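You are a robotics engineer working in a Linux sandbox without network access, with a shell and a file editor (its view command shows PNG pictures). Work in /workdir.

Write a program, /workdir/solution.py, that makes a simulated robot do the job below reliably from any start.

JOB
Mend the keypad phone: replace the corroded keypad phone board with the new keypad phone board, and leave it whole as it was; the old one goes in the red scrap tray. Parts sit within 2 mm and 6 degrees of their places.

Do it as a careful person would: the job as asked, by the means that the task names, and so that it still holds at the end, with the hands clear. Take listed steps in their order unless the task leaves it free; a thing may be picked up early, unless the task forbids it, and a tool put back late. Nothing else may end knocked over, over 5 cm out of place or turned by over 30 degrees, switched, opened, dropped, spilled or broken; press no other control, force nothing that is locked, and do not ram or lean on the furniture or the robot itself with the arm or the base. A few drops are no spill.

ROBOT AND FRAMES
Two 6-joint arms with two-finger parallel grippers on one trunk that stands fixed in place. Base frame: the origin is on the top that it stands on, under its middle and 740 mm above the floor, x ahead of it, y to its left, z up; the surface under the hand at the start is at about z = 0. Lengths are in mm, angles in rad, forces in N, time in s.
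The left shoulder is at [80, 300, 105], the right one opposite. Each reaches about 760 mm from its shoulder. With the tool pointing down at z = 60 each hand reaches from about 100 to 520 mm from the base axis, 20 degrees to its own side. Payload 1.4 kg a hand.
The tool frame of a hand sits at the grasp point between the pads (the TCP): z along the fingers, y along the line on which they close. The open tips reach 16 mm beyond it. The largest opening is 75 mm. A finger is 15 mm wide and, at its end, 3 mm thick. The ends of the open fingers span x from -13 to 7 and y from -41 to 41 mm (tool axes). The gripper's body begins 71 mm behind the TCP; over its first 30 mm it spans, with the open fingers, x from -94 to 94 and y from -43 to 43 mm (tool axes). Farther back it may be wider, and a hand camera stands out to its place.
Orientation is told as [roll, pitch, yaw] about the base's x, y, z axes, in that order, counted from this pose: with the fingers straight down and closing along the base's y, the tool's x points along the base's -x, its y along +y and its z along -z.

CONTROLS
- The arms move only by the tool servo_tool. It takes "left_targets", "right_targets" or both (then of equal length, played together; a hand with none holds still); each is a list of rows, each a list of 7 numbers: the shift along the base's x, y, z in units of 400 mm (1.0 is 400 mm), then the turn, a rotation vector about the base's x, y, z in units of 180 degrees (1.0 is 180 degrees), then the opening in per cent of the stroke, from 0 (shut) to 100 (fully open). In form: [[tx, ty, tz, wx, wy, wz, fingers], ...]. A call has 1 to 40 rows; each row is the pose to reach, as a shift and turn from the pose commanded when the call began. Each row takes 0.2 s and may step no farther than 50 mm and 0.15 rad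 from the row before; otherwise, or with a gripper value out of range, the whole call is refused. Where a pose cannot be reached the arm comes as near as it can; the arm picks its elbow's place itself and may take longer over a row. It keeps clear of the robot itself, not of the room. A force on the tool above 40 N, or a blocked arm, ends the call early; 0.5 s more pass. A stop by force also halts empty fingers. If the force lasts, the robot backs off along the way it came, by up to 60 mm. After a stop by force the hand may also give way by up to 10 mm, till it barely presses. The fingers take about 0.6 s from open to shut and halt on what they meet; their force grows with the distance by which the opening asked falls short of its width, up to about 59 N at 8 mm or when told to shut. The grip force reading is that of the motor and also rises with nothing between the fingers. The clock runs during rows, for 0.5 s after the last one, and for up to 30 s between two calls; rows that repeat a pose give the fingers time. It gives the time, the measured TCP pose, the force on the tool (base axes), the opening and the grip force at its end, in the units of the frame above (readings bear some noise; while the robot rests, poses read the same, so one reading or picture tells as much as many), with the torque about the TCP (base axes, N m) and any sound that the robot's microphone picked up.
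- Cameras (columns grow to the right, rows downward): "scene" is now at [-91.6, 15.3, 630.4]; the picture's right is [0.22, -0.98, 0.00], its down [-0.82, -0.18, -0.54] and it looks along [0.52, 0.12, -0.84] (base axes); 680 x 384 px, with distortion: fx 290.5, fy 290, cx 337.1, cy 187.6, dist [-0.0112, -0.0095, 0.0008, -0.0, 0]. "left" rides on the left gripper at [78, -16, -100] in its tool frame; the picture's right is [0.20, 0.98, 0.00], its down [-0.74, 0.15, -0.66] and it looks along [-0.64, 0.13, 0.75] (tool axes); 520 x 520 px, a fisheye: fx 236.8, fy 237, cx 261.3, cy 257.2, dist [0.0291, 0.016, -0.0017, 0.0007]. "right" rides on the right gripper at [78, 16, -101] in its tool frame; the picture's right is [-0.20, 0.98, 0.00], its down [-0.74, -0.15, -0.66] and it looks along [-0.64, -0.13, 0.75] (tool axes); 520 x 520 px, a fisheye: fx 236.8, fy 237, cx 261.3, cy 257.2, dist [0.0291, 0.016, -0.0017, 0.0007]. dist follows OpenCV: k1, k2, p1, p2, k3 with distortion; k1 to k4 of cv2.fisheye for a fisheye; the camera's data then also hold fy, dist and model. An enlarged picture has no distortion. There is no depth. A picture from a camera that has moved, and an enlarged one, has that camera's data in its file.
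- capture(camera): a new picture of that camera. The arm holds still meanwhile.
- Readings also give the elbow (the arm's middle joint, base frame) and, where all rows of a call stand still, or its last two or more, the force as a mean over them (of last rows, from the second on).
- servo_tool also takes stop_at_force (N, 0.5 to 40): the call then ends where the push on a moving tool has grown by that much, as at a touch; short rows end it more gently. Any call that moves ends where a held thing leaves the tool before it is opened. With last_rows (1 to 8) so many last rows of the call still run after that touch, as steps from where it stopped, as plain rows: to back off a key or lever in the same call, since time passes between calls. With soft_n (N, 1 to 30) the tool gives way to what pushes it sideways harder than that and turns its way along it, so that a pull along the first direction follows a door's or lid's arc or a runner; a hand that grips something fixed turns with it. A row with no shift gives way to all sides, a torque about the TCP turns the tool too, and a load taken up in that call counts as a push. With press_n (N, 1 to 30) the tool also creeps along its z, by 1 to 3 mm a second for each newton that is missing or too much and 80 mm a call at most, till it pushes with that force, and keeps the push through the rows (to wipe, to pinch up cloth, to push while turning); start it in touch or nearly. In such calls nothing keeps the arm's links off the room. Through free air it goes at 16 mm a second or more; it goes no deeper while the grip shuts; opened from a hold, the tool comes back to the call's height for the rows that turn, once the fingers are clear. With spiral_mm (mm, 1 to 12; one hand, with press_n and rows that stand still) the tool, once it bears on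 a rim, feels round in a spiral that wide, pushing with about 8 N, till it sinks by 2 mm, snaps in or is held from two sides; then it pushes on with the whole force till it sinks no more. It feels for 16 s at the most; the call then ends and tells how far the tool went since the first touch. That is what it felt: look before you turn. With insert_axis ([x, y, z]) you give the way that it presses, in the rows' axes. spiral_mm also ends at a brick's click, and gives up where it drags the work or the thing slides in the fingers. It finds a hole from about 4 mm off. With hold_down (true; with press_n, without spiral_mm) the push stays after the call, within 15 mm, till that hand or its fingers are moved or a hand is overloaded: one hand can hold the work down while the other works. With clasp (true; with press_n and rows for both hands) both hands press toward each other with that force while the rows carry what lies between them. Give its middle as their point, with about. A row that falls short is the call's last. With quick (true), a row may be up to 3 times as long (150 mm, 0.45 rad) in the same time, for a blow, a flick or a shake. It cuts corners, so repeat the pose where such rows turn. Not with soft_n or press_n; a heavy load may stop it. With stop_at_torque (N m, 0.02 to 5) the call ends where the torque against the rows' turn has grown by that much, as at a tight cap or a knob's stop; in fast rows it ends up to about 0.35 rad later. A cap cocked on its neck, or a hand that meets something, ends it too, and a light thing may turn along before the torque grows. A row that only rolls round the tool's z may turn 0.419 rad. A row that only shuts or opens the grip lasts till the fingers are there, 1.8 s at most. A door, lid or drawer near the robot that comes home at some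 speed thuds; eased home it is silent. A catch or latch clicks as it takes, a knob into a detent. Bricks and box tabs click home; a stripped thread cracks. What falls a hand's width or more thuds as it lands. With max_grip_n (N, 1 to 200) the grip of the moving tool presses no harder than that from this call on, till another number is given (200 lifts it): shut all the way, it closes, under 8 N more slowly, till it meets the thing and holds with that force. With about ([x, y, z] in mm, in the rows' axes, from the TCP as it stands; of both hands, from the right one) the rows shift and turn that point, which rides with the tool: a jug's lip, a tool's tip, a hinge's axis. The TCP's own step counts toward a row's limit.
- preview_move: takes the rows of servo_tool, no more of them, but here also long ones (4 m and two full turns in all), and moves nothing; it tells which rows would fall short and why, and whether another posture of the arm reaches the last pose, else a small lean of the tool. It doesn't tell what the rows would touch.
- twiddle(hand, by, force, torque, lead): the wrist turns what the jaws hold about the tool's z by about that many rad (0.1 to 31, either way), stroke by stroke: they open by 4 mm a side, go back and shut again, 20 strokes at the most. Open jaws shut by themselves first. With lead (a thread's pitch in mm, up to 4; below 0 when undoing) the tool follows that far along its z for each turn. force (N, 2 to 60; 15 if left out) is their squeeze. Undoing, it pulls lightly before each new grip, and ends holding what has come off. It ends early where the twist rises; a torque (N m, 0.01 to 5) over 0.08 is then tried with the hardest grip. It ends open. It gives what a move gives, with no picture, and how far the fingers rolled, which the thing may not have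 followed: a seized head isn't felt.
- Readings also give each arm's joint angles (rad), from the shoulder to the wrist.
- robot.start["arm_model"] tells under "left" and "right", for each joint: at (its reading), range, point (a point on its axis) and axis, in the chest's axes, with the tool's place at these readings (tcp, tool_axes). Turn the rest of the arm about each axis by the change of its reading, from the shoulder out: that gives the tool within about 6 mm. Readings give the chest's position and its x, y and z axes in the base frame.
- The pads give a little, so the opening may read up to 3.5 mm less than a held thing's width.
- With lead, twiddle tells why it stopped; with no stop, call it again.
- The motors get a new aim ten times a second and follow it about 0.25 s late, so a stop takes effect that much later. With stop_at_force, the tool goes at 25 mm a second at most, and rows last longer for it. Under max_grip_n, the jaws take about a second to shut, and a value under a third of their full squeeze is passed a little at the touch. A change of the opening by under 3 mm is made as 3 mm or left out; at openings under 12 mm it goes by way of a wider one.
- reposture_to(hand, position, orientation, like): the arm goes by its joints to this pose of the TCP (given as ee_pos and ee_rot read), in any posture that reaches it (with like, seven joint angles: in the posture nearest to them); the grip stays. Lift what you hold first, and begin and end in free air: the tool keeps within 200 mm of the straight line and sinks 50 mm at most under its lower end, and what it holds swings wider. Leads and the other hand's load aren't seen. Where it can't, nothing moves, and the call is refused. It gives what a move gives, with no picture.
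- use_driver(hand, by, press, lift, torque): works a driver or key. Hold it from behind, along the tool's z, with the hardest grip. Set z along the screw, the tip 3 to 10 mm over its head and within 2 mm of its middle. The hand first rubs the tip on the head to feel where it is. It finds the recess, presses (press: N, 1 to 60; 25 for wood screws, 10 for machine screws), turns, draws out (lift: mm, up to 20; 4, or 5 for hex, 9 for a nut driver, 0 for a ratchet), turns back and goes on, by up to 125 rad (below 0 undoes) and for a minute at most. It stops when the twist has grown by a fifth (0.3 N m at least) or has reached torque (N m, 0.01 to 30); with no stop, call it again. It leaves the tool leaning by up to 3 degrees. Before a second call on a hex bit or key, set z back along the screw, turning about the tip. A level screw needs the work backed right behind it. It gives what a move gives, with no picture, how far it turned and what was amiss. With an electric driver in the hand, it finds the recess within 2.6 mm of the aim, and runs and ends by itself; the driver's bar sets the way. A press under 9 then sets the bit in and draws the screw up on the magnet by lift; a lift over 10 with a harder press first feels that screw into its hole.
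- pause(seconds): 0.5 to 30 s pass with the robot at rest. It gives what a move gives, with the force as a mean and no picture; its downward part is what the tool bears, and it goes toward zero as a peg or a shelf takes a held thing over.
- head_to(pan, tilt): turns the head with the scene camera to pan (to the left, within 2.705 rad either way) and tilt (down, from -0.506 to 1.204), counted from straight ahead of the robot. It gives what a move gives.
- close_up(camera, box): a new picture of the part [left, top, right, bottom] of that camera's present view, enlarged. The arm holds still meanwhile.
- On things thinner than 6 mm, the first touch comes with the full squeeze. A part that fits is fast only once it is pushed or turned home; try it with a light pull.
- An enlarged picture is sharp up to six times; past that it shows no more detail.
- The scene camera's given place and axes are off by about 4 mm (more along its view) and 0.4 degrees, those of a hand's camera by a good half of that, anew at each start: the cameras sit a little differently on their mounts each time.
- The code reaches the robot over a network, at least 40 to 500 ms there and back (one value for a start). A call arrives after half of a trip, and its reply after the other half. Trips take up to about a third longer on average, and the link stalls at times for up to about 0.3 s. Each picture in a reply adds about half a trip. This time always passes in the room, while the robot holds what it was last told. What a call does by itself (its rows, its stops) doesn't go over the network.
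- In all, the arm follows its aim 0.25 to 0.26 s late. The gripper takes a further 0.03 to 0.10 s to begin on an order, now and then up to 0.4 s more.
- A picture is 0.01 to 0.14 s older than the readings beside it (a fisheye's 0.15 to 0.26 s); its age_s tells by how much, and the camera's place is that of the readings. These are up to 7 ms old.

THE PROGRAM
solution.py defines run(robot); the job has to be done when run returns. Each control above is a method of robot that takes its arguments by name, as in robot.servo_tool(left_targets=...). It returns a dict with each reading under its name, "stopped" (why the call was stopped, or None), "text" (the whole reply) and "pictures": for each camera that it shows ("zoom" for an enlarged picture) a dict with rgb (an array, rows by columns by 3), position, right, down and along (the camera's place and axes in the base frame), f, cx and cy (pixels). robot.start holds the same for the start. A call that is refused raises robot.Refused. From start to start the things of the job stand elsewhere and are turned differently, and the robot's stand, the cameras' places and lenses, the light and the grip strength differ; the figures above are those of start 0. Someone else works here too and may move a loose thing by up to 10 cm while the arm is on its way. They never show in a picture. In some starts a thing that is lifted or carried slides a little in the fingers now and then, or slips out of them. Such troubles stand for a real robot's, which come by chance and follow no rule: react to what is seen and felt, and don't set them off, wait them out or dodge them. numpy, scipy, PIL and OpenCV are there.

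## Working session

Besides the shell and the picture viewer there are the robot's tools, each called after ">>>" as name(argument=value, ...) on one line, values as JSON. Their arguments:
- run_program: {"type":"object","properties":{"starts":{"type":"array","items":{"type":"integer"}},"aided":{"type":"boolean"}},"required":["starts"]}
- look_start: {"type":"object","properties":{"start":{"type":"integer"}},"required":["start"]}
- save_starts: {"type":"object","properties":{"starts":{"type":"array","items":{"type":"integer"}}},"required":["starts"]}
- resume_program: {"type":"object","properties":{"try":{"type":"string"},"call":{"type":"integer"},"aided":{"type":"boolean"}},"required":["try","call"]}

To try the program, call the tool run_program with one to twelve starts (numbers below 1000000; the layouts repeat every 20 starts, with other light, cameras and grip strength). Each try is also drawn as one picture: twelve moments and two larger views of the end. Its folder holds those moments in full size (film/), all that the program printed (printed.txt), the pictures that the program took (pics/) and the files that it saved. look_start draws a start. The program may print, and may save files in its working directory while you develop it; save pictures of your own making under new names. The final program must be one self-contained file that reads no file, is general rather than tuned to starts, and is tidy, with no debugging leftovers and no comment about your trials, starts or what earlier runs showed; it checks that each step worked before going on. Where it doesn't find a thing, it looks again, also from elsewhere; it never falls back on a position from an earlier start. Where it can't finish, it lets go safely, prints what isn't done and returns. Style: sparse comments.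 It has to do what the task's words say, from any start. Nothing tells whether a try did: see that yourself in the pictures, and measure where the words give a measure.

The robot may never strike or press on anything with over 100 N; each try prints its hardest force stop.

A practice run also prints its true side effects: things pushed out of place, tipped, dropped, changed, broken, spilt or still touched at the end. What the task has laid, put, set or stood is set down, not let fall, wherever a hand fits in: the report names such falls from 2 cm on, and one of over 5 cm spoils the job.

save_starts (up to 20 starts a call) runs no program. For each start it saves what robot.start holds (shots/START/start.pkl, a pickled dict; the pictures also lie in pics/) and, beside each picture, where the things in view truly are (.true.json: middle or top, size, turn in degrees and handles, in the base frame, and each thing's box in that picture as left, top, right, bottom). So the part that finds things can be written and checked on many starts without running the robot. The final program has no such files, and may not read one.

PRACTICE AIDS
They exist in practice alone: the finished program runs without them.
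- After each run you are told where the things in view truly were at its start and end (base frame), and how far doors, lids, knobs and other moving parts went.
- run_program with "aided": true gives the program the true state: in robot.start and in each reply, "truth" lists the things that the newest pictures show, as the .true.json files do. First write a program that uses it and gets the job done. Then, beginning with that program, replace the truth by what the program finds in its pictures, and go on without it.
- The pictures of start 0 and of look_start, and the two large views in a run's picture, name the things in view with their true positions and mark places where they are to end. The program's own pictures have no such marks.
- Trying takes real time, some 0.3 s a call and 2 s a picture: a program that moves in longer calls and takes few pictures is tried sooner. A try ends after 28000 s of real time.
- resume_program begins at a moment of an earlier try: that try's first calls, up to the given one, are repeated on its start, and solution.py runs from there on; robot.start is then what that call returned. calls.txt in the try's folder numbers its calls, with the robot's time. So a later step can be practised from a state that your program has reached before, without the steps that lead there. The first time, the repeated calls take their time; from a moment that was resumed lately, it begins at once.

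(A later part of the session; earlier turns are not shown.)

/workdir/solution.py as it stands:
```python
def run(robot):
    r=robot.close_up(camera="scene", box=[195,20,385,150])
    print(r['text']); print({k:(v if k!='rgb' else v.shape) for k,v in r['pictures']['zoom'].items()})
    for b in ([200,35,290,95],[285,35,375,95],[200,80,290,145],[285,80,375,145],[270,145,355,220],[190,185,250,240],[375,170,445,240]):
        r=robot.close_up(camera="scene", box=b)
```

```bash
cd /workdir; ls -R runs; cat runs/002_start3/calls.txt; cat runs/002_start3/printed.txt; python3 -c "
from PIL import Image
import glob
fs=sorted(glob.glob('runs/002_start3/pics/*zoom*.png'))
print([(f,Image.open(f).size) for f in fs])
W=Image.new('RGB',(680*2,385*4))
for i,f in enumerate(fs):
    W.paste(Image.open(f),((i%2)*680,(i//2)*385))
W.save('pics/z.png')
"
```

```text
runs:
002_start3

runs/002_start3:
calls.txt
film
film.png
pics
printed.txt
solution.py

runs/002_start3/film:
00_0s.png
01_0s.png
02_0s.png
03_0s.png
04_0s.png
05_0s.png
06_4s.png
07_4s.png
08_4s.png
09_4s.png
10_4s.png
11_4s.png

runs/002_start3/pics:
000_left.json
000_left.png
000_right.json
000_right.png
000_scene.json
000_scene.png
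001_zoom.json
001_zoom.png
002_zoom.json
002_zoom.png
003_zoom.json
003_zoom.png
004_zoom.json
004_zoom.png
005_zoom.json
005_zoom.png
006_zoom.json
006_zoom.png
007_zoom.json
007_zoom.png
008_zoom.json
008_zoom.png
1 0.2 s close_up
2 0.6 s close_up
3 1.1 s close_up
4 1.6 s close_up
5 2.0 s close_up
6 2.5 s close_up
7 3.0 s close_up
8 3.4 s close_up
2.92 times; it has an f, cx and cy of its own
{'position': array([-84.5,  -1.6, 637. ]), 'right': array([-0.0202, -0.9998,  0.    ]), 'down': array([-0.7918,  0.016 , -0.6105]), 'along': array([ 0.6104, -0.0123, -0.792 ]), 'f': 910.5, 'cx': 478.9, 'cy': 494.7, 'age_s': 0.035, 'rgb': (385, 680, 3)}
[('runs/002_start3/pics/001_zoom.png', (680, 385)), ('runs/002_start3/pics/002_zoom.png', (680, 385)), ('runs/002_start3/pics/003_zoom.png', (680, 385)), ('runs/002_start3/pics/004_zoom.png', (680, 385)), ('runs/002_start3/pics/005_zoom.png', (680, 385)), ('runs/002_start3/pics/006_zoom.png', (680, 385)), ('runs/002_start3/pics/007_zoom.png', (680, 385)), ('runs/002_start3/pics/008_zoom.png', (680, 385))]
```

View /workdir/pics/z.png

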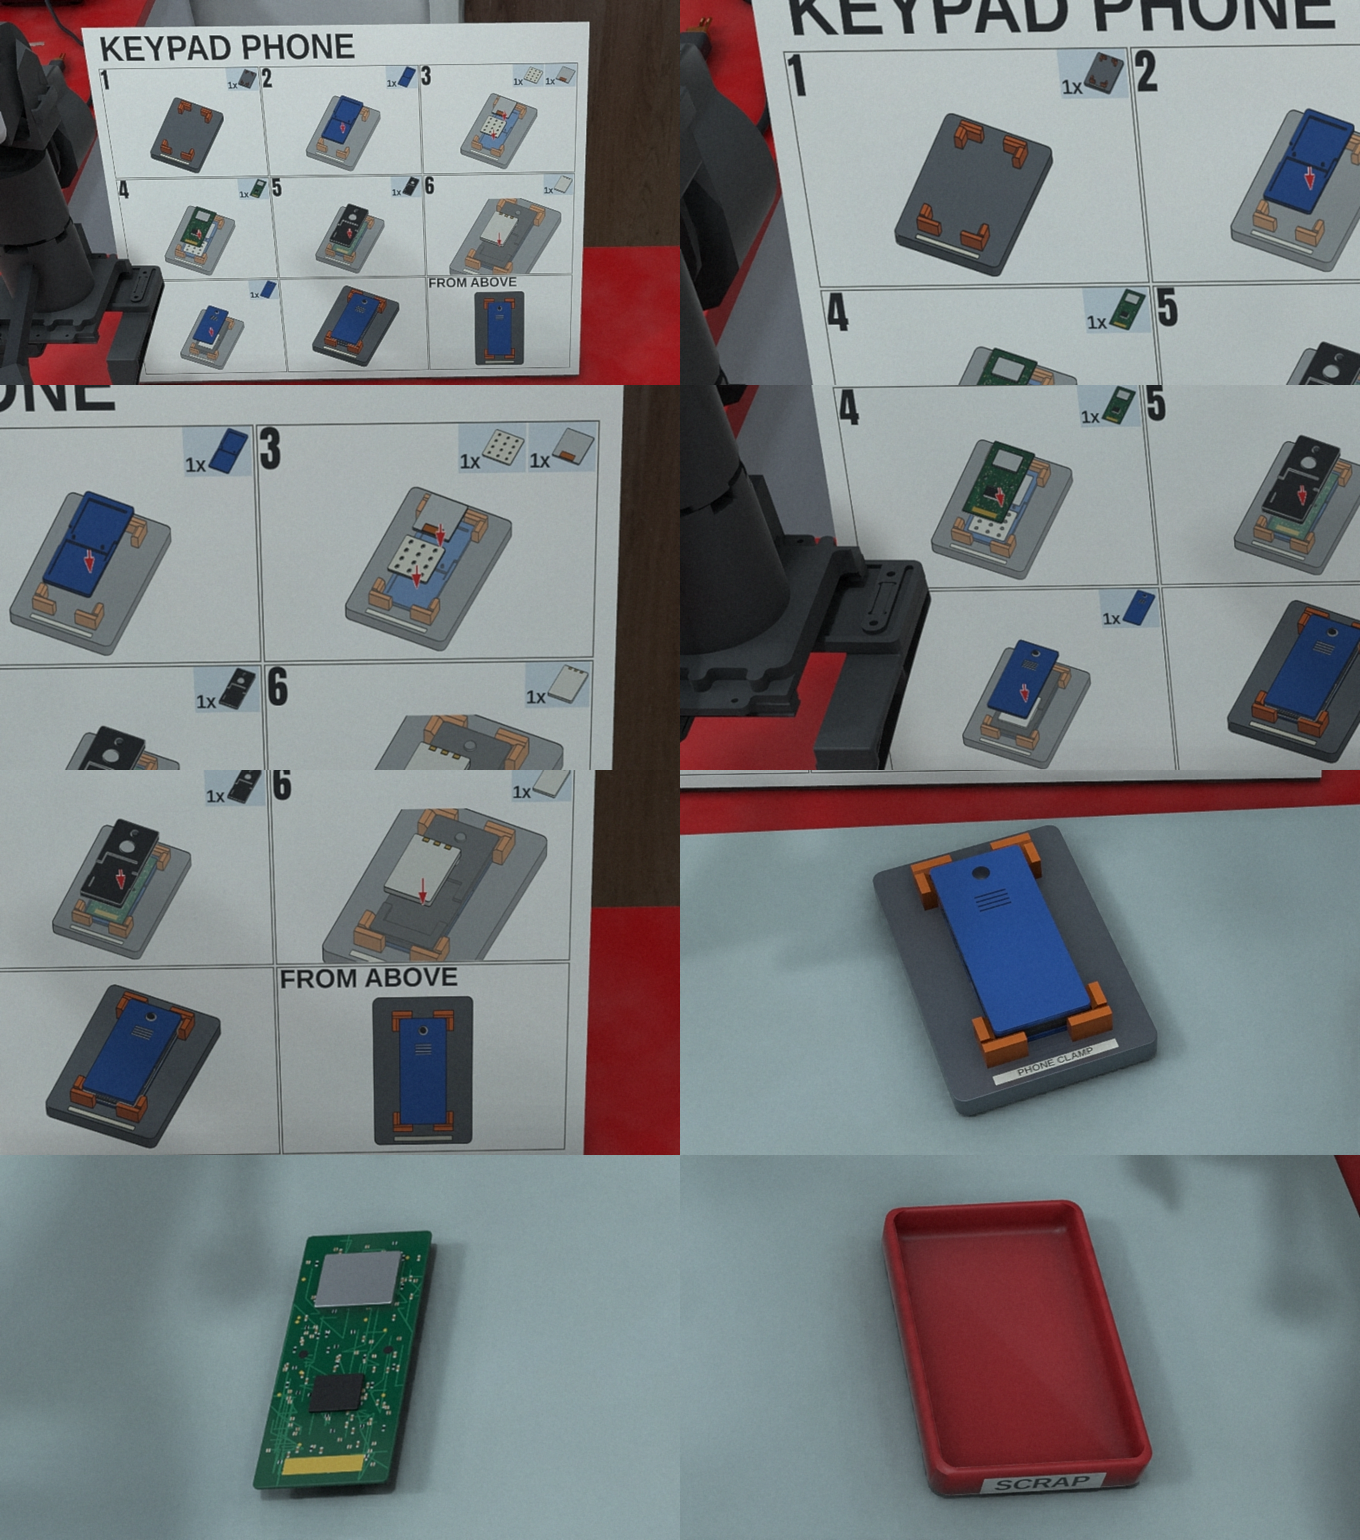

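```bash
cd /workdir; mkdir -p dev; cat > dev/base.py <<'E'
import math, time, pickle
import numpy as np, cv2
from scipy.spatial.transform import Rotation as Rot
np.set_printoptions(precision=2, suppress=True, linewidth=160)
R0 = np.diag([-1.0, 1.0, -1.0])
def rpy(r): return Rot.from_euler('xyz', r).as_matrix() @ R0
def rv(v): return Rot.from_rotvec(v).as_matrix()
def logr(R): return Rot.from_matrix(R).as_rotvec()
class Arm:
    def __init__(s, robot, side, r=None):
        s.robot, s.side = robot, side
        s.take(r or robot.start)
        s.grip = s.open/0.75
    def take(s, r):
        s.r = r
        if s.side+'_ee_pos' in r:
            s.p = np.array(r[s.side+'_ee_pos'], float); s.R = rpy(r[s.side+'_ee_rot'])
            s.f = np.array(r[s.side+'_wrist_force']); s.open = r[s.side+'_opening']; s.gf = r[s.side+'_gripper_force']
        return r
    def shift(s, d=(0,0,0), w=(0,0,0), grip=None, step=30, hold=0, n=None, **kw):
        d = np.array(d, float); w = np.array(w, float)
        if grip is not None: s.grip = grip
        n = n or max(1, math.ceil(np.linalg.norm(d)/step), math.ceil(np.linalg.norm(w)/0.12))
        rows = [[*(d*k/n/400), *(w*k/n/math.pi), min(100, max(0, s.grip))] for k in list(range(1, n+1))+[n]*hold]
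        rows = [[float(x) for x in r] for r in rows]
        return s.take(s.robot.servo_tool(**{s.side+'_targets': rows}, **kw))
    def goto(s, p, R, **kw):
        return s.shift(np.array(p)-s.p, logr(R @ s.R.T), **kw)
    def show(s, tag=''):
        print(tag, 't', s.r.get('time_s'), 'p', s.p, 'rot', np.degrees(s.r[s.side+'_ee_rot']), 'f', s.f, 'open', s.open, 'gf', s.gf, 'stop', s.r['stopped'])
def truth(r, name):
    t = r['truth']; t = t['things'] if isinstance(t, dict) else t
    for x in t:
        if x['name'] == name: return x
E
cat > dev/e1.py <<'E'
def run(robot):
    print(robot.start['truth'])
    L = Arm(robot, 'left')
    c = truth(robot.start, 'phone clamp')
    yaw = math.radians(c['yaw']+90)
    R = rpy([0,0,yaw])
    r = L.goto([*c['centre'][:2], 100], R)
    print(r['text']); print(r.keys()); print(list(r['pictures']))
    L.show()
    r = L.goto([*c['centre'][:2], 100], R); L.show()
    r = robot.capture(camera='left'); print(r['text'], r.keys())
    r = robot.close_up(camera='left', box=[130,20,390,280]); print(r['text'])
    r = L.goto([*c['centre'][:2], 65], R); L.show()
    r = robot.close_up(camera='left', box=[130,40,390,300]); print(r['text'])
    r = robot.close_up(camera='scene', box=[290,120,390,220]); print(r['text'])
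    r = robot.pause(seconds=0.5); print(r['text'])
    for y in (-100,-150,-200,-230):
        for tilt in (0,10,20,30):
            az = math.atan2(y-300, 300-60)
            Rt = rv(math.radians(tilt)*np.array([math.sin(az), -math.cos(az), 0])) @ rpy([0,0,-0.3])
            d = np.array([300,y,30])-L.p; w = logr(Rt@L.R.T)
            r = robot.preview_move(left_targets=[[*(d/400), *(w/math.pi), 100]])
            print(y, tilt, r['text'])
    print(r.keys())
E
cat dev/base.py dev/e1.py > solution.py
```

```text
(no output)
```

>>> run_program(starts=[0], aided=true)

```text
start 0: the program ran to its end; ended at 9 s after 24 calls; force stops 0; side effects: none; picture: runs/003_start0/film.png
truly, at the start (base frame, mm): phone clamp middle [302.0, 92.0, 18.0], turned -109.0 degrees; new keypad phone board middle [332.0, 281.0, 15.0], turned -89.0 degrees; blue front shell middle [302.0, 92.0, 22.0], turned -109.0 degrees; black middle frame middle [302.0, 92.0, 26.0], turned -109.0 degrees; blue battery cover middle [302.0, 92.0, 31.0], turned -109.0 degrees; red scrap tray inside top [338.0, -159.0, 8.0], turned -89.0 degrees; red scrap tray middle [338.0, -159.0, 14.0], turned -89.0 degrees; water damage lesson board middle [354.0, 111.0, 7.0], turned -89.0 degrees; leaflet middle [640.0, 186.0, 133.0], turned -89.0 degrees
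truly, at the end (base frame, mm): phone clamp middle [302.0, 92.0, 18.0], turned -109.0 degrees; new keypad phone board middle [332.0, 281.0, 15.0], turned -89.0 degrees; blue front shell middle [302.0, 92.0, 22.0], turned -109.0 degrees; black middle frame middle [302.0, 92.0, 26.0], turned -109.0 degrees; blue battery cover middle [302.0, 92.0, 31.0], turned -109.0 degrees; red scrap tray inside top [338.0, -159.0, 8.0], turned -89.0 degrees; water damage lesson board middle [354.0, 111.0, 7.0], turned -89.0 degrees; red scrap tray middle [338.0, -159.0, 14.0], turned -89.0 degrees; leaflet middle [640.0, 186.0, 133.0], turned -89.0 degrees
t_opening: 74.9
left_gripper_force: 0.0
left_joint angles: [0.665, 0.354, 0.0, 1.637, 1.147, 1.571, 0.332]
left_elbow: [147.9, 231.0, 352.9]
right_ee_pos: [397.8, -295.8, 116.9]
right_ee_rot: [0.007, 0.033, 0.003]
right_wrist_force: [0.7, -0.3, 0.1]
right_mean force: [-0.05, 0.23, -0.17]
right_moment: [0.0, 0.0, 0.01]
right_opening: 74.9
right_gripper_force: 0.0
right_joint angles: [0.009, 0.464, 0.0, 1.29, 1.422, 1.564, 0.003]
right_elbow: [197.8, -298.9, 341.0]
chest position: [-0.1, 0.0, 105.0]
chest axes: [[1.0, 0.0, 0.0], [0.0, 1.0, 0.0], [0.0, 0.0, 1.0]]
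head pan, tilt: [0.22, 1.005]
-100 0 every row is in reach
-100 10 every row is in reach
-100 20 every row is in reach
-100 30 every row is in reach
-150 0 left hand would fall short: row 1 (row 1: joint 4 at its end (1 is at the shoulder); short by 48.0 mm and 0.0 rad; no clear posture reaches the last pose from here; it does with the tool turned by [-0.244, 0.07, 0.0] rad about the base axes)
-150 10 every row is in reach
-150 20 every row is in reach
-150 30 every row is in reach
-200 0 left hand would fall short: row 1 (row 1: joint 4 at its end (1 is at the shoulder); short by 100.0 mm and 0.017 rad; no clear posture reaches the last pose from here; it does with the tool turned by [-0.506, 0.157, 0.0] rad about the base axes)
-200 10 left hand would fall short: row 1 (row 1: joint 4 at its end (1 is at the shoulder); short by 50.0 mm and 0.035 rad; no clear posture reaches the last pose from here; it does with the tool turned by [-0.244, 0.07, -0.035] rad about the base axes)
-200 20 every row is in reach
-200 30 every row is in reach
-230 0 left hand would fall short: row 1 (row 1: joint 4 at its end (1 is at the shoulder); short by 134.0 mm and 0.017 rad; no clear posture reaches the last pose from here; it does with the tool turned by [-0.454, -0.244, 0.0] rad about the base axes)
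-230 10 left hand would fall short: row 1 (row 1: joint 4 at its end (1 is at the shoulder); short by 86.0 mm and 0.035 rad; no clear posture reaches the last pose from here; it does with the tool turned by [-0.506, 0.157, -0.052] rad about the base axes)
-230 20 left hand would fall short: row 1 (row 1: the arm can't take that pose from this posture; short by 29.0 mm and 0.035 rad; no clear posture reaches the last pose from here; it does with the tool turned by [-0.244, 0.07, -0.052] rad about the base axes)
-230 30 every row is in reach
dict_keys(['stopped', 'text', 'every row is in reach', 'truth', 'pictures'])
```

```bash
cd /workdir; head -c 7000 runs/003_start0/printed.txt; ls runs/003_start0/pics; cat runs/003_start0/calls.txt | head -12; cat > dev/mont.py <<'E'
import sys, glob
from PIL import Image, ImageDraw
def mont(fs, out, cols=3, scale=1.0):
    ims=[Image.open(f).convert('RGB') for f in fs]
    if scale!=1: ims=[i.resize((int(i.width*scale),int(i.height*scale)),Image.LANCZOS) for i in ims]
    w=max(i.width for i in ims); h=max(i.height for i in ims)
    W=Image.new('RGB',(w*min(cols,len(ims)),h*((len(ims)+cols-1)//cols)))
    d=ImageDraw.Draw(W)
    for k,(i,f) in enumerate(zip(ims,fs)):
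        W.paste(i,((k%cols)*w,(k//cols)*h)); d.text(((k%cols)*w+3,(k//cols)*h+3),f.split('/')[-1],fill=(255,255,0))
    W.save(out)
if __name__=='__main__':
    mont(sys.argv[3:], 'pics/m.png', int(sys.argv[1]), float(sys.argv[2]))
E
python3 dev/mont.py 3 1 $(ls runs/003_start0/pics/*{left,zoom}.png | sort | tail -n 6)
```

```text
[{'name': 'phone clamp', 'centre': [302.0, 92.0, 18.0], 'size': [100.0, 150.0, 27.0], 'yaw': -109.0, 'tilt': 0, 'foot_top_z': [4.0, 31.0]}, {'name': 'new keypad phone board', 'centre': [332.0, 281.0, 15.0], 'size': [43.0, 100.0, 4.0], 'yaw': -89.0, 'tilt': 0, 'foot_top_z': [13.0, 17.0]}, {'name': 'blue front shell', 'centre': [302.0, 92.0, 22.0], 'size': [47.0, 108.0, 7.0], 'yaw': -109.0, 'tilt': 0, 'foot_top_z': [18.0, 25.0]}, {'name': 'black middle frame', 'centre': [302.0, 92.0, 26.0], 'size': [47.0, 108.0, 7.0], 'yaw': -109.0, 'tilt': 0, 'foot_top_z': [22.0, 30.0]}, {'name': 'blue battery cover', 'centre': [302.0, 92.0, 31.0], 'size': [47.0, 108.0, 4.0], 'yaw': -109.0, 'tilt': 0, 'foot_top_z': [30.0, 33.0]}, {'name': 'red scrap tray inside', 'top': [338.0, -159.0, 8.0], 'size': [80.0, 130.0], 'yaw': -89.0}, {'name': 'red scrap tray', 'centre': [338.0, -159.0, 14.0], 'size': [90.0, 140.0, 20.0], 'yaw': -89.0, 'tilt': 0, 'foot_top_z': [4.0, 24.0]}, {'name': 'water damage lesson board', 'centre': [354.0, 111.0, 7.0], 'size': [900.0, 330.0, 13.0], 'yaw': -89.0, 'tilt': 0, 'foot_top_z': [0.0, 13.0]}, {'name': 'leaflet', 'centre': [640.0, 186.0, 133.0], 'size': [420.0, 193.0, 265.0], 'yaw': -89.0, 'tilt': 0, 'foot_top_z': [0.0, 265.0]}]
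time_s: 2.2
left_ee_pos: [302.2, 93.2, 99.7]
left_ee_rot: [-0.005, 0.002, -0.333]
left_wrist_force: [-1.7, 0.9, -0.7]
left_moment: [0.02, -0.01, 0.01]
left_opening: 74.9
left_gripper_force: 0.0
left_joint angles: [0.66, 0.339, 0.0, 1.527, 1.274, 1.566, 0.326]
left_elbow: [145.0, 233.9, 354.0]
right_ee_pos: [397.7, -295.8, 116.9]
right_ee_rot: [0.007, 0.033, 0.003]
right_wrist_force: [0.4, 0.0, 0.2]
right_moment: [-0.04, -0.01, 0.03]
right_opening: 74.9
right_gripper_force: 0.1
right_joint angles: [0.009, 0.464, 0.0, 1.29, 1.422, 1.564, 0.003]
right_elbow: [197.8, -298.9, 341.0]
left joints allow a turn about the tool's z of: [2.443, -1.745]
chest position: [-0.1, 0.0, 105.0]
chest axes: [[1.0, 0.0, 0.0], [0.0, 1.0, 0.0], [0.0, 0.0, 1.0]]
head pan, tilt: [0.22, 1.005]
dict_keys(['stopped', 'text', 'time_s', 'left_ee_pos', 'left_ee_rot', 'left_wrist_force', 'left_moment', 'left_opening', 'left_gripper_force', 'left_joint angles', 'left_elbow', 'right_ee_pos', 'right_ee_rot', 'right_wrist_force', 'right_moment', 'right_opening', 'right_gripper_force', 'right_joint angles', 'right_elbow', "left joints allow a turn about the tool's z of", 'chest position', 'chest axes', 'head pan, tilt', 'truth', 'pictures'])
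[]
 t 2.2 p [302.2  93.2  99.7] rot [ -0.29   0.11 -19.08] f [-1.7  0.9 -0.7] open 74.9 gf 0.0 stop None
 t 3.1 p [302.6  92.1 100. ] rot [  0.29  -0.23 -19.08] f [-1.2  0.1 -1.2] open 74.9 gf 0.2 stop None
taken dict_keys(['stopped', 'text', 'taken', 'truth', 'pictures'])
1.21 times; it has an f, cx and cy of its own
 t 4.6 p [302.1  91.2  66.9] rot [ -0.11  -0.29 -19.08] f [0.6 0.  2. ] open 74.9 gf 0.0 stop None
1.31 times; it has an f, cx and cy of its own
3.84 times; it has an f, cx and cy of its own
time_s: 6.2
left_ee_pos: [302.3, 91.6, 67.1]
left_ee_rot: [-0.002, -0.005, -0.333]
left_wrist_force: [-0.6, -0.4, 1.0]
left_mean force: [0.13, -0.24, 0.6]
left_moment: [-0.04, 0.01, -0.01]
left_opening: 74.9
left_gripper_force: 0.0
left_joint angles: [0.665, 0.354, 0.0, 1.637, 1.147, 1.571, 0.332]
left_elbow: [147.9, 231.0, 352.9]
right_ee_pos: [397.8, -295.8, 116.9]
right_ee_rot: [0.007, 0.033, 0.003]
right_wrist_force: [0.7, -0.3, 0.1]
right_mean force: [-0.05, 0.23, -0.17]
right_moment: [0.0, 0.0, 0.01]
right_opening: 74.9
right_gripper_force: 0.0
right_joint angles: [0.009, 0.464, 0.0, 1.29, 1.422, 1.564, 0.003]
right_elbow: [197.8, -298.9, 341.0]
chest position: [-0.1, 0.0, 105.0]
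chest axes: [[1.0, 0.0, 0.0], [0.0, 1.0, 0.0], [0.0, 0.0, 1.0]]
head pan, tilt: [0.22, 1.005]
-100 0 every row is in reach
-100 10 every row is in reach
-100 20 every row is in reach
-100 30 every row is in reach
-150 0 left hand would fall short: row 1 (row 1: joint 4 at its end (1 is at the shoulder); short by 48.0 mm and 0.0 rad; no clear posture reaches the last pose from here; it does with the tool turned by [-0.244, 0.07, 0.0] rad about the base axes)
-150 10 every row is in reach
-150 20 every row is in reach
-150 30 every row is in reach
-200 0 left hand would fall short: row 1 (row 1: joint 4 at its end (1 is at the shoulder); short by 100.0 mm and 0.017 rad; no clear posture reaches the last pose from here; it does with the tool turned by [-0.506, 0.157, 0.0] rad about the base axes)
-200 10 left hand would fall short: row 1 (row 1: joint 4 at its end (1 is at the shoulder); short by 50.0 mm and 0.035 rad; no clear posture reaches the last pose from here; it does with the tool turned by [-0.244, 0.07, -0.035] rad about the base axes)
-200 20 every row is in reach
-200 30 every row is in reach
-230 0 left hand would fall short: row 1 (row 1: joint 4 at its end (1 is at the shoulder); short by 134.0 mm and 0.017 rad; no clear posture reaches the last pose from here; it does with the tool turned by [-0.454, -0.244, 0.0] rad about the base axes)
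-230 10 left hand would fall short: row 1 (row 1: joint 4 at its end (1 is at the shoulder); short by 86.0 mm and 0.035 rad; no clear posture reaches the last pose from here; it does with the tool turned by [-0.506, 0.157, -0.052] rad about the base axes)
-230 20 left hand would fall short: row 1 (row 1: the arm can't take that pose from this posture; short by 29.0 mm and 0.035 rad; no clear posture reaches the last pose from here; it does with the tool turned by [-0.244, 0.07, -0.052] rad about the base axes)
-230 30 every row is in reach
dict_keys(['stopped', 'text', 'every row is in reach', 'truth', 'pictures'])
000_left.json
000_left.png
000_right.json
000_right.png
000_scene.json
000_scene.png
003_left.json
003_left.png
004_zoom.json
004_zoom.png
006_zoom.json
006_zoom.png
007_zoom.json
007_zoom.png
1 2.2 s servo_tool
2 3.1 s servo_tool
3 3.2 s capture
4 3.5 s close_up
5 4.6 s servo_tool
6 4.8 s close_up
7 5.0 s close_up
8 6.2 s pause
9 6.4 s preview_move
10 6.5 s preview_move
11 6.7 s preview_move
12 6.8 s preview_move
```

View /workdir/pics/m.png

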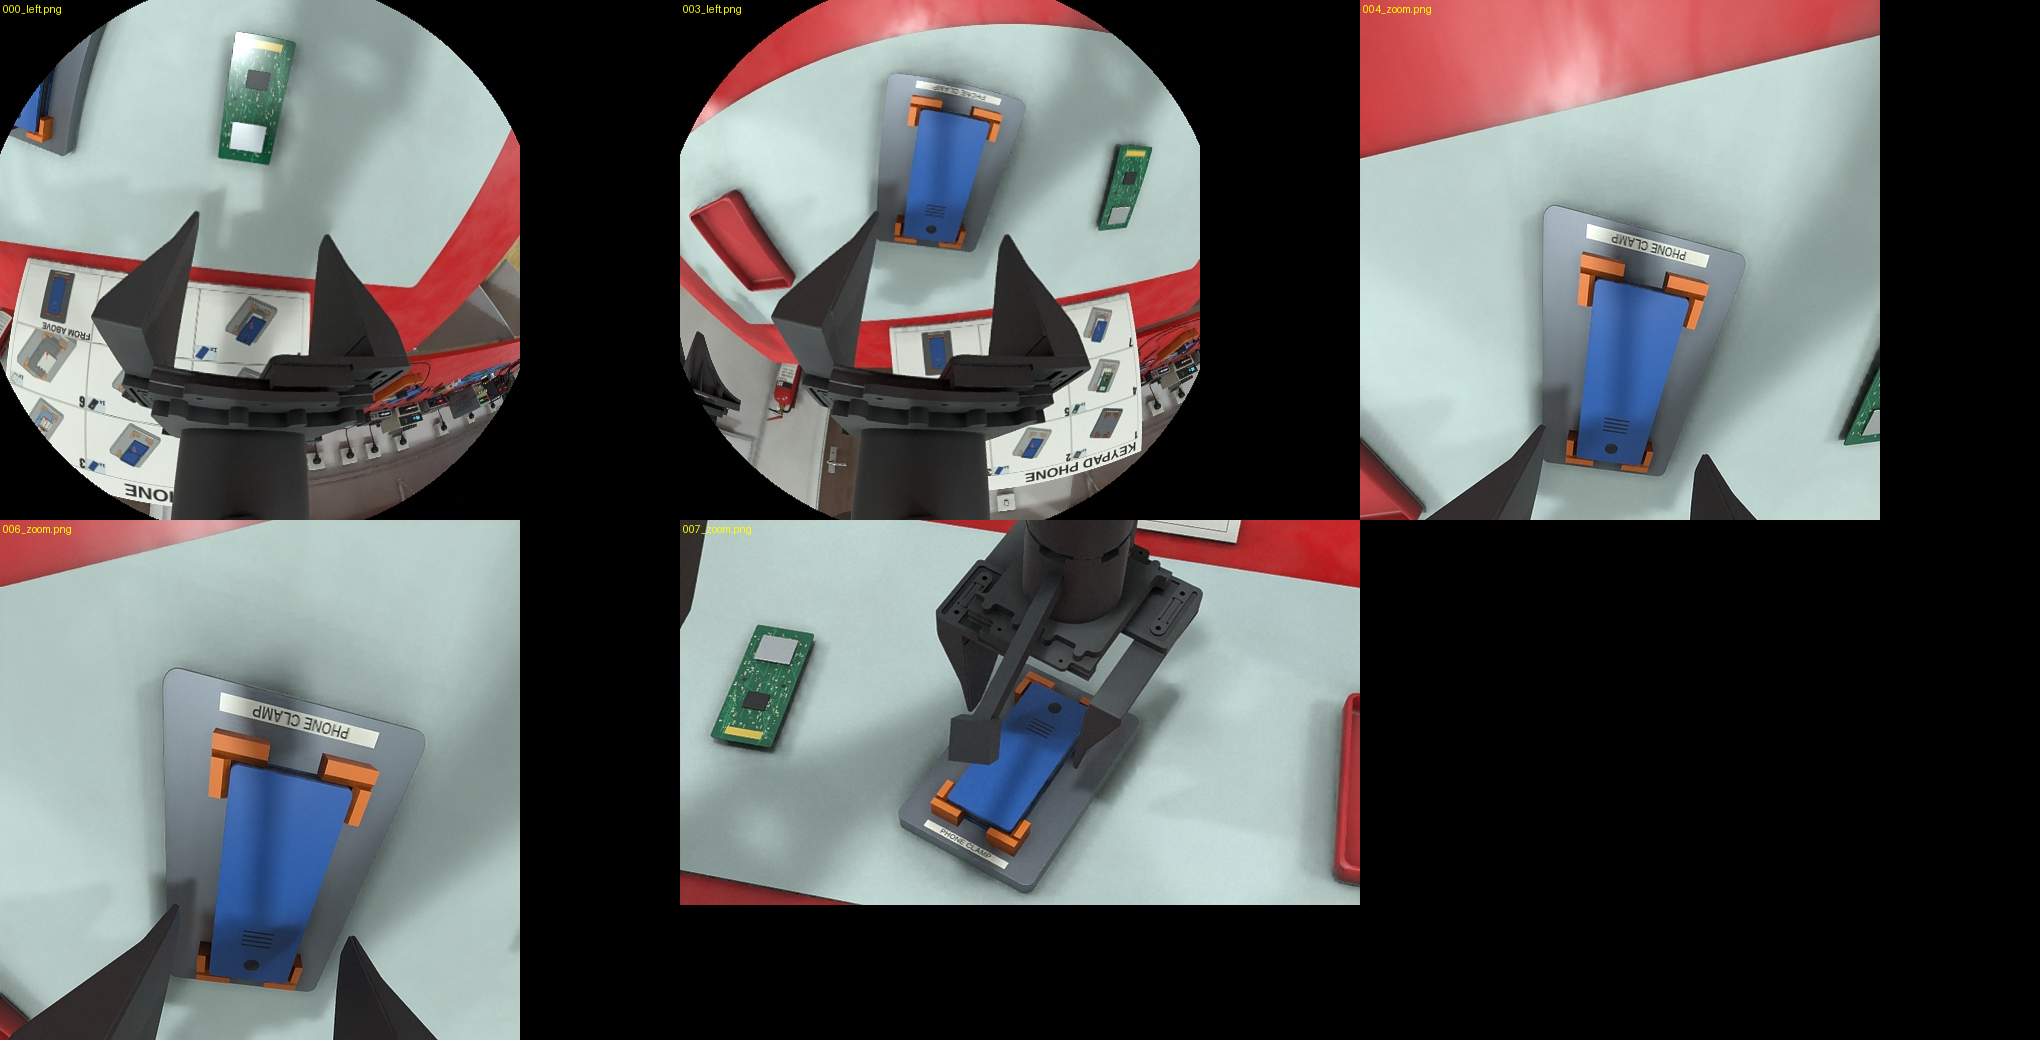

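```bash
cd /workdir; cat runs/003_start0/pics/003_left.json; echo; cat runs/003_start0/pics/004_zoom.json; echo; cat runs/003_start0/pics/006_zoom.json; echo;  cat runs/003_start0/pics/007_zoom.json; echo; python3 -c "
import numpy as np,cv2
K=np.array([[236.8,0,261.3],[0,237,257.2],[0,0,1]]);D=np.array([0.0291, 0.016, -0.0017, 0.0007])
import json
for box,f in (([130,20,390,280],'004'),([130,40,390,300],'006')):
    l,t,r,b=box
    p=np.array([[l,t],[r,t],[r,b],[l,b],[(l+r)/2,t],[r,(t+b)/2],[(l+r)/2,b],[l,(t+b)/2]],float)
    u=cv2.fisheye.undistortPoints(p[None],K,D)[0]
    j=json.load(open(f'runs/003_start0/pics/{f}_zoom.json'))
    print(u*j['f']+[j['cx'],j['cy']])
"; python3 -c "
import pickle,numpy as np
from scipy.spatial.transform import Rotation as Rot
np.set_printoptions(precision=3,suppress=True,linewidth=200)
for s in range(20):
    d=pickle.load(open(f'shots/{s}/start.pkl','rb'))
    p=d['pictures']['left']; R=Rot.from_euler('xyz',d['left_ee_rot']).as_matrix()@np.diag([-1,1,-1.])
    print(s,R.T@(p['position']-d['left_ee_pos']),R.T@p['right'],R.T@p['along'],p['f'],p['cx'],p['cy'],p['dist'],d['left_ee_pos'],d['left_opening'], d['pictures']['scene']['position'],d['pictures']['scene']['f'],d['head pan, tilt'])
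"
```

```text
{"position": [223.7, 102.5, 200.2], "right": [0.1291, 0.9916, 0.0034], "down": [0.7448, -0.0993, 0.66], "along": [0.6548, -0.0827, -0.7513], "f": 236.8, "cx": 261.3, "cy": 257.2, "fy": 237.0, "dist": [0.0291, 0.016, -0.0017, 0.0007], "model": "fisheye", "age_s": 0.251}
{"position": [223.7, 102.5, 200.3], "right": [0.1291, 0.9916, 0.0033], "down": [0.7448, -0.0992, 0.66], "along": [0.6548, -0.0827, -0.7513], "f": 287.3, "cx": 263.2, "cy": 482.3, "age_s": 0.248}
{"position": [224.0, 102.8, 167.3], "right": [0.1277, 0.9918, -0.0021], "down": [0.7452, -0.0945, 0.6601], "along": [0.6545, -0.0859, -0.7511], "f": 310.2, "cx": 263.2, "cy": 446.2, "age_s": 0.224}
{"position": [-91.6, 15.3, 630.4], "right": [0.2184, -0.9759, 0.0], "down": [-0.8235, -0.1843, -0.5365], "along": [0.5235, 0.1171, -0.8439], "f": 1114.1, "cx": 328.8, "cy": 260.3, "age_s": 0.024}
[[-2.22744777e-01  6.81526236e+00]
 [ 5.19874305e+02  9.63669748e+00]
 [ 4.35265911e+02  5.12756815e+02]
 [ 8.69482217e+01  5.12879965e+02]
 [ 2.60937055e+02  6.97480926e+01]
 [ 4.47264365e+02  3.29113918e+02]
 [ 2.61618294e+02  5.10017280e+02]
 [ 7.46064837e+01  3.28452597e+02]]
[[-1.01647996e-01  1.10068767e+01]
 [ 5.19866008e+02  1.34042558e+01]
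 [ 4.50441789e+02  5.08415895e+02]
 [ 7.13972651e+01  5.08669379e+02]
 [ 2.60916270e+02  6.49633402e+01]
 [ 4.57146670e+02  3.14903358e+02]
 [ 2.61479965e+02  5.02781047e+02]
 [ 6.45010364e+01  3.14349824e+02]]
0 [  77.28   -15.753 -100.629] [0.202 0.979 0.   ] [-0.644  0.133  0.754] 236.8 261.3 257.2 [ 0.029  0.016 -0.002  0.001] [396.4, 296.8, 105.6] 74.9 [-91.6  15.3 630.4] 290.5 [0.22, 1.005]
1 [  77.229  -16.503 -100.519] [0.203 0.979 0.002] [-0.643  0.132  0.755] 236.8 261.3 257.2 [ 0.029  0.016 -0.002  0.001] [398.6, 296.4, 110.6] 74.9 [-84.1  -3.6 637.6] 273.0 [-0.047, 0.906]
2 [  77.284  -16.654 -100.71 ] [ 0.203  0.979 -0.002] [-0.643  0.134  0.754] 236.8 261.3 257.2 [ 0.029  0.016 -0.002  0.001] [396.3, 296.5, 109.0] 75.1 [-99.7   8.9 621.7] 281.1 [0.148, 1.138]
3 [  79.028  -16.101 -100.245] [0.203 0.979 0.001] [-0.645  0.133  0.753] 236.8 261.3 257.2 [ 0.029  0.016 -0.002  0.001] [397.5, 296.7, 110.1] 75.0 [-84.5  -1.6 637. ] 311.9 [-0.021, 0.915]
4 [  77.824  -16.501 -100.507] [0.203 0.979 0.002] [-0.643  0.132  0.754] 236.8 261.3 257.2 [ 0.029  0.016 -0.002  0.001] [398.6, 297.1, 100.6] 74.9 [-85.6  24.7 641.1] 319.5 [0.321, 0.86]
5 [  78.783  -15.45  -100.551] [ 0.202  0.979 -0.001] [-0.644  0.134  0.754] 236.8 261.3 257.2 [ 0.029  0.016 -0.002  0.001] [396.4, 297.2, 110.5] 74.9 [-99.6  44.8 636.6] 291.1 [0.637, 0.92]
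6 [  79.041  -17.002 -100.512] [ 0.203  0.979 -0.001] [-0.643  0.134  0.754] 236.8 261.3 257.2 [ 0.029  0.016 -0.002  0.001] [397.0, 296.6, 110.0] 75.0 [-92.   36.9 639.5] 312.4 [0.496, 0.881]
7 [  77.042  -16.202 -100.567] [ 0.202  0.979 -0.   ] [-0.644  0.133  0.753] 236.8 261.3 257.2 [ 0.029  0.016 -0.002  0.001] [396.7, 296.6, 110.1] 75.0 [-91.3  -4.5 629.1] 332.3 [-0.066, 1.023]
8 [  77.642  -15.303 -100.54 ] [0.204 0.979 0.001] [-0.644  0.134  0.753] 236.8 261.3 257.2 [ 0.029  0.016 -0.002  0.001] [396.4, 296.2, 109.5] 75.0 [-90.4  33.6 639.5] 325.0 [0.45, 0.881]
9 [  77.849  -17.049 -100.469] [0.203 0.979 0.002] [-0.642  0.132  0.755] 236.8 261.3 257.2 [ 0.029  0.016 -0.002  0.001] [399.2, 296.8, 116.5] 74.9 [-84.8  13.8 638.3] 301.3 [0.182, 0.899]
10 [  78.08   -17.152 -100.319] [ 0.202  0.98  -0.003] [-0.643  0.135  0.754] 236.8 261.3 257.2 [ 0.029  0.016 -0.002  0.001] [396.2, 296.6, 110.2] 75.0 [-77.8   7.8 647.9] 267.5 [0.094, 0.777]
11 [  78.85   -17.208 -101.019] [ 0.203  0.979 -0.002] [-0.642  0.135  0.755] 236.8 261.3 257.2 [ 0.029  0.016 -0.002  0.001] [397.1, 296.2, 108.9] 74.9 [-93.6  -5.8 626.9] 287.8 [-0.086, 1.056]
12 [  77.853  -17.503 -100.524] [ 0.204  0.979 -0.   ] [-0.643  0.134  0.754] 236.8 261.3 257.2 [ 0.029  0.016 -0.002  0.001] [396.0, 296.6, 110.2] 75.0 [-90.1  -0.8 630.2] 321.9 [-0.012, 1.007]
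13 [  77.349  -16.707 -100.884] [ 0.203  0.979 -0.001] [-0.644  0.134  0.753] 236.8 261.3 257.2 [ 0.029  0.016 -0.002  0.001] [396.7, 296.4, 108.8] 75.0 [-91.6  12.8 629.9] 267.5 [0.185, 1.012]
14 [  78.835  -15.402 -100.553] [ 0.202  0.979 -0.   ] [-0.644  0.133  0.754] 236.8 261.3 257.2 [ 0.029  0.016 -0.002  0.001] [397.4, 296.7, 110.3] 75.0 [-87.   29.2 641.4] 330.4 [0.38, 0.855]
15 [  76.836  -16.103 -100.49 ] [ 0.204  0.979 -0.001] [-0.643  0.135  0.753] 236.8 261.3 257.2 [ 0.029  0.016 -0.002  0.001] [397.0, 296.4, 103.3] 75.0 [-82.9  -4.3 639.3] 282.1 [-0.056, 0.883]
16 [  77.058  -15.851 -100.873] [ 0.204  0.979 -0.   ] [-0.642  0.134  0.755] 236.8 261.3 257.2 [ 0.029  0.016 -0.002  0.001] [398.2, 297.1, 116.2] 74.9 [-92.7  -2.3 627.6] 308.1 [-0.033, 1.045]
17 [  77.432  -15.803 -100.619] [0.202 0.979 0.001] [-0.644  0.132  0.753] 236.8 261.3 257.2 [ 0.029  0.016 -0.002  0.001] [398.0, 296.7, 110.3] 75.0 [-94.1  37.  637.1] 285.1 [0.511, 0.913]
18 [  76.826  -16.602 -100.609] [0.204 0.979 0.   ] [-0.643  0.134  0.754] 236.8 261.3 257.2 [ 0.029  0.016 -0.002  0.001] [398.5, 296.8, 110.3] 74.9 [-102.1   -8.8  619.7] 289.7 [-0.15, 1.171]
19 [  79.066  -15.548 -100.485] [0.202 0.979 0.001] [-0.641  0.132  0.756] 236.8 261.3 257.2 [ 0.029  0.016 -0.002  0.001] [397.3, 297.2, 109.2] 75.0 [-96.8  32.2 631.3] 276.0 [0.471, 0.991]
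```

```bash
cd /workdir; python3 -c "
import pickle,numpy as np,cv2
ims=[]
for s in range(20):
    d=pickle.load(open(f'shots/{s}/start.pkl','rb'))
    im=d['pictures']['left']['rgb']
    a=cv2.resize(im[195:255,170:230],None,fx=3,fy=3,interpolation=cv2.INTER_CUBIC)
    b=cv2.resize(im[215:275,300:360],None,fx=3,fy=3,interpolation=cv2.INTER_CUBIC)
    c=np.hstack([a,b]); c[60,:]=(255,0,0); c[:,78]=(255,0,0); c[:,260]=(255,0,0)
    ims.append(c)
W=np.vstack([np.hstack(ims[i*4:i*4+4]) for i in range(5)])
cv2.imwrite('pics/m.png',W[...,::-1])
ims=[pickle.load(open(f'shots/{s}/start.pkl','rb'))['pictures']['left']['rgb'] for s in range(20)]
W=np.vstack([np.hstack(ims[i*5:i*5+5]) for i in range(4)])
cv2.imwrite('pics/m2.png',cv2.resize(W[...,::-1],None,fx=.75,fy=.75,interpolation=cv2.INTER_AREA))
"
```

```text
(no output)
```

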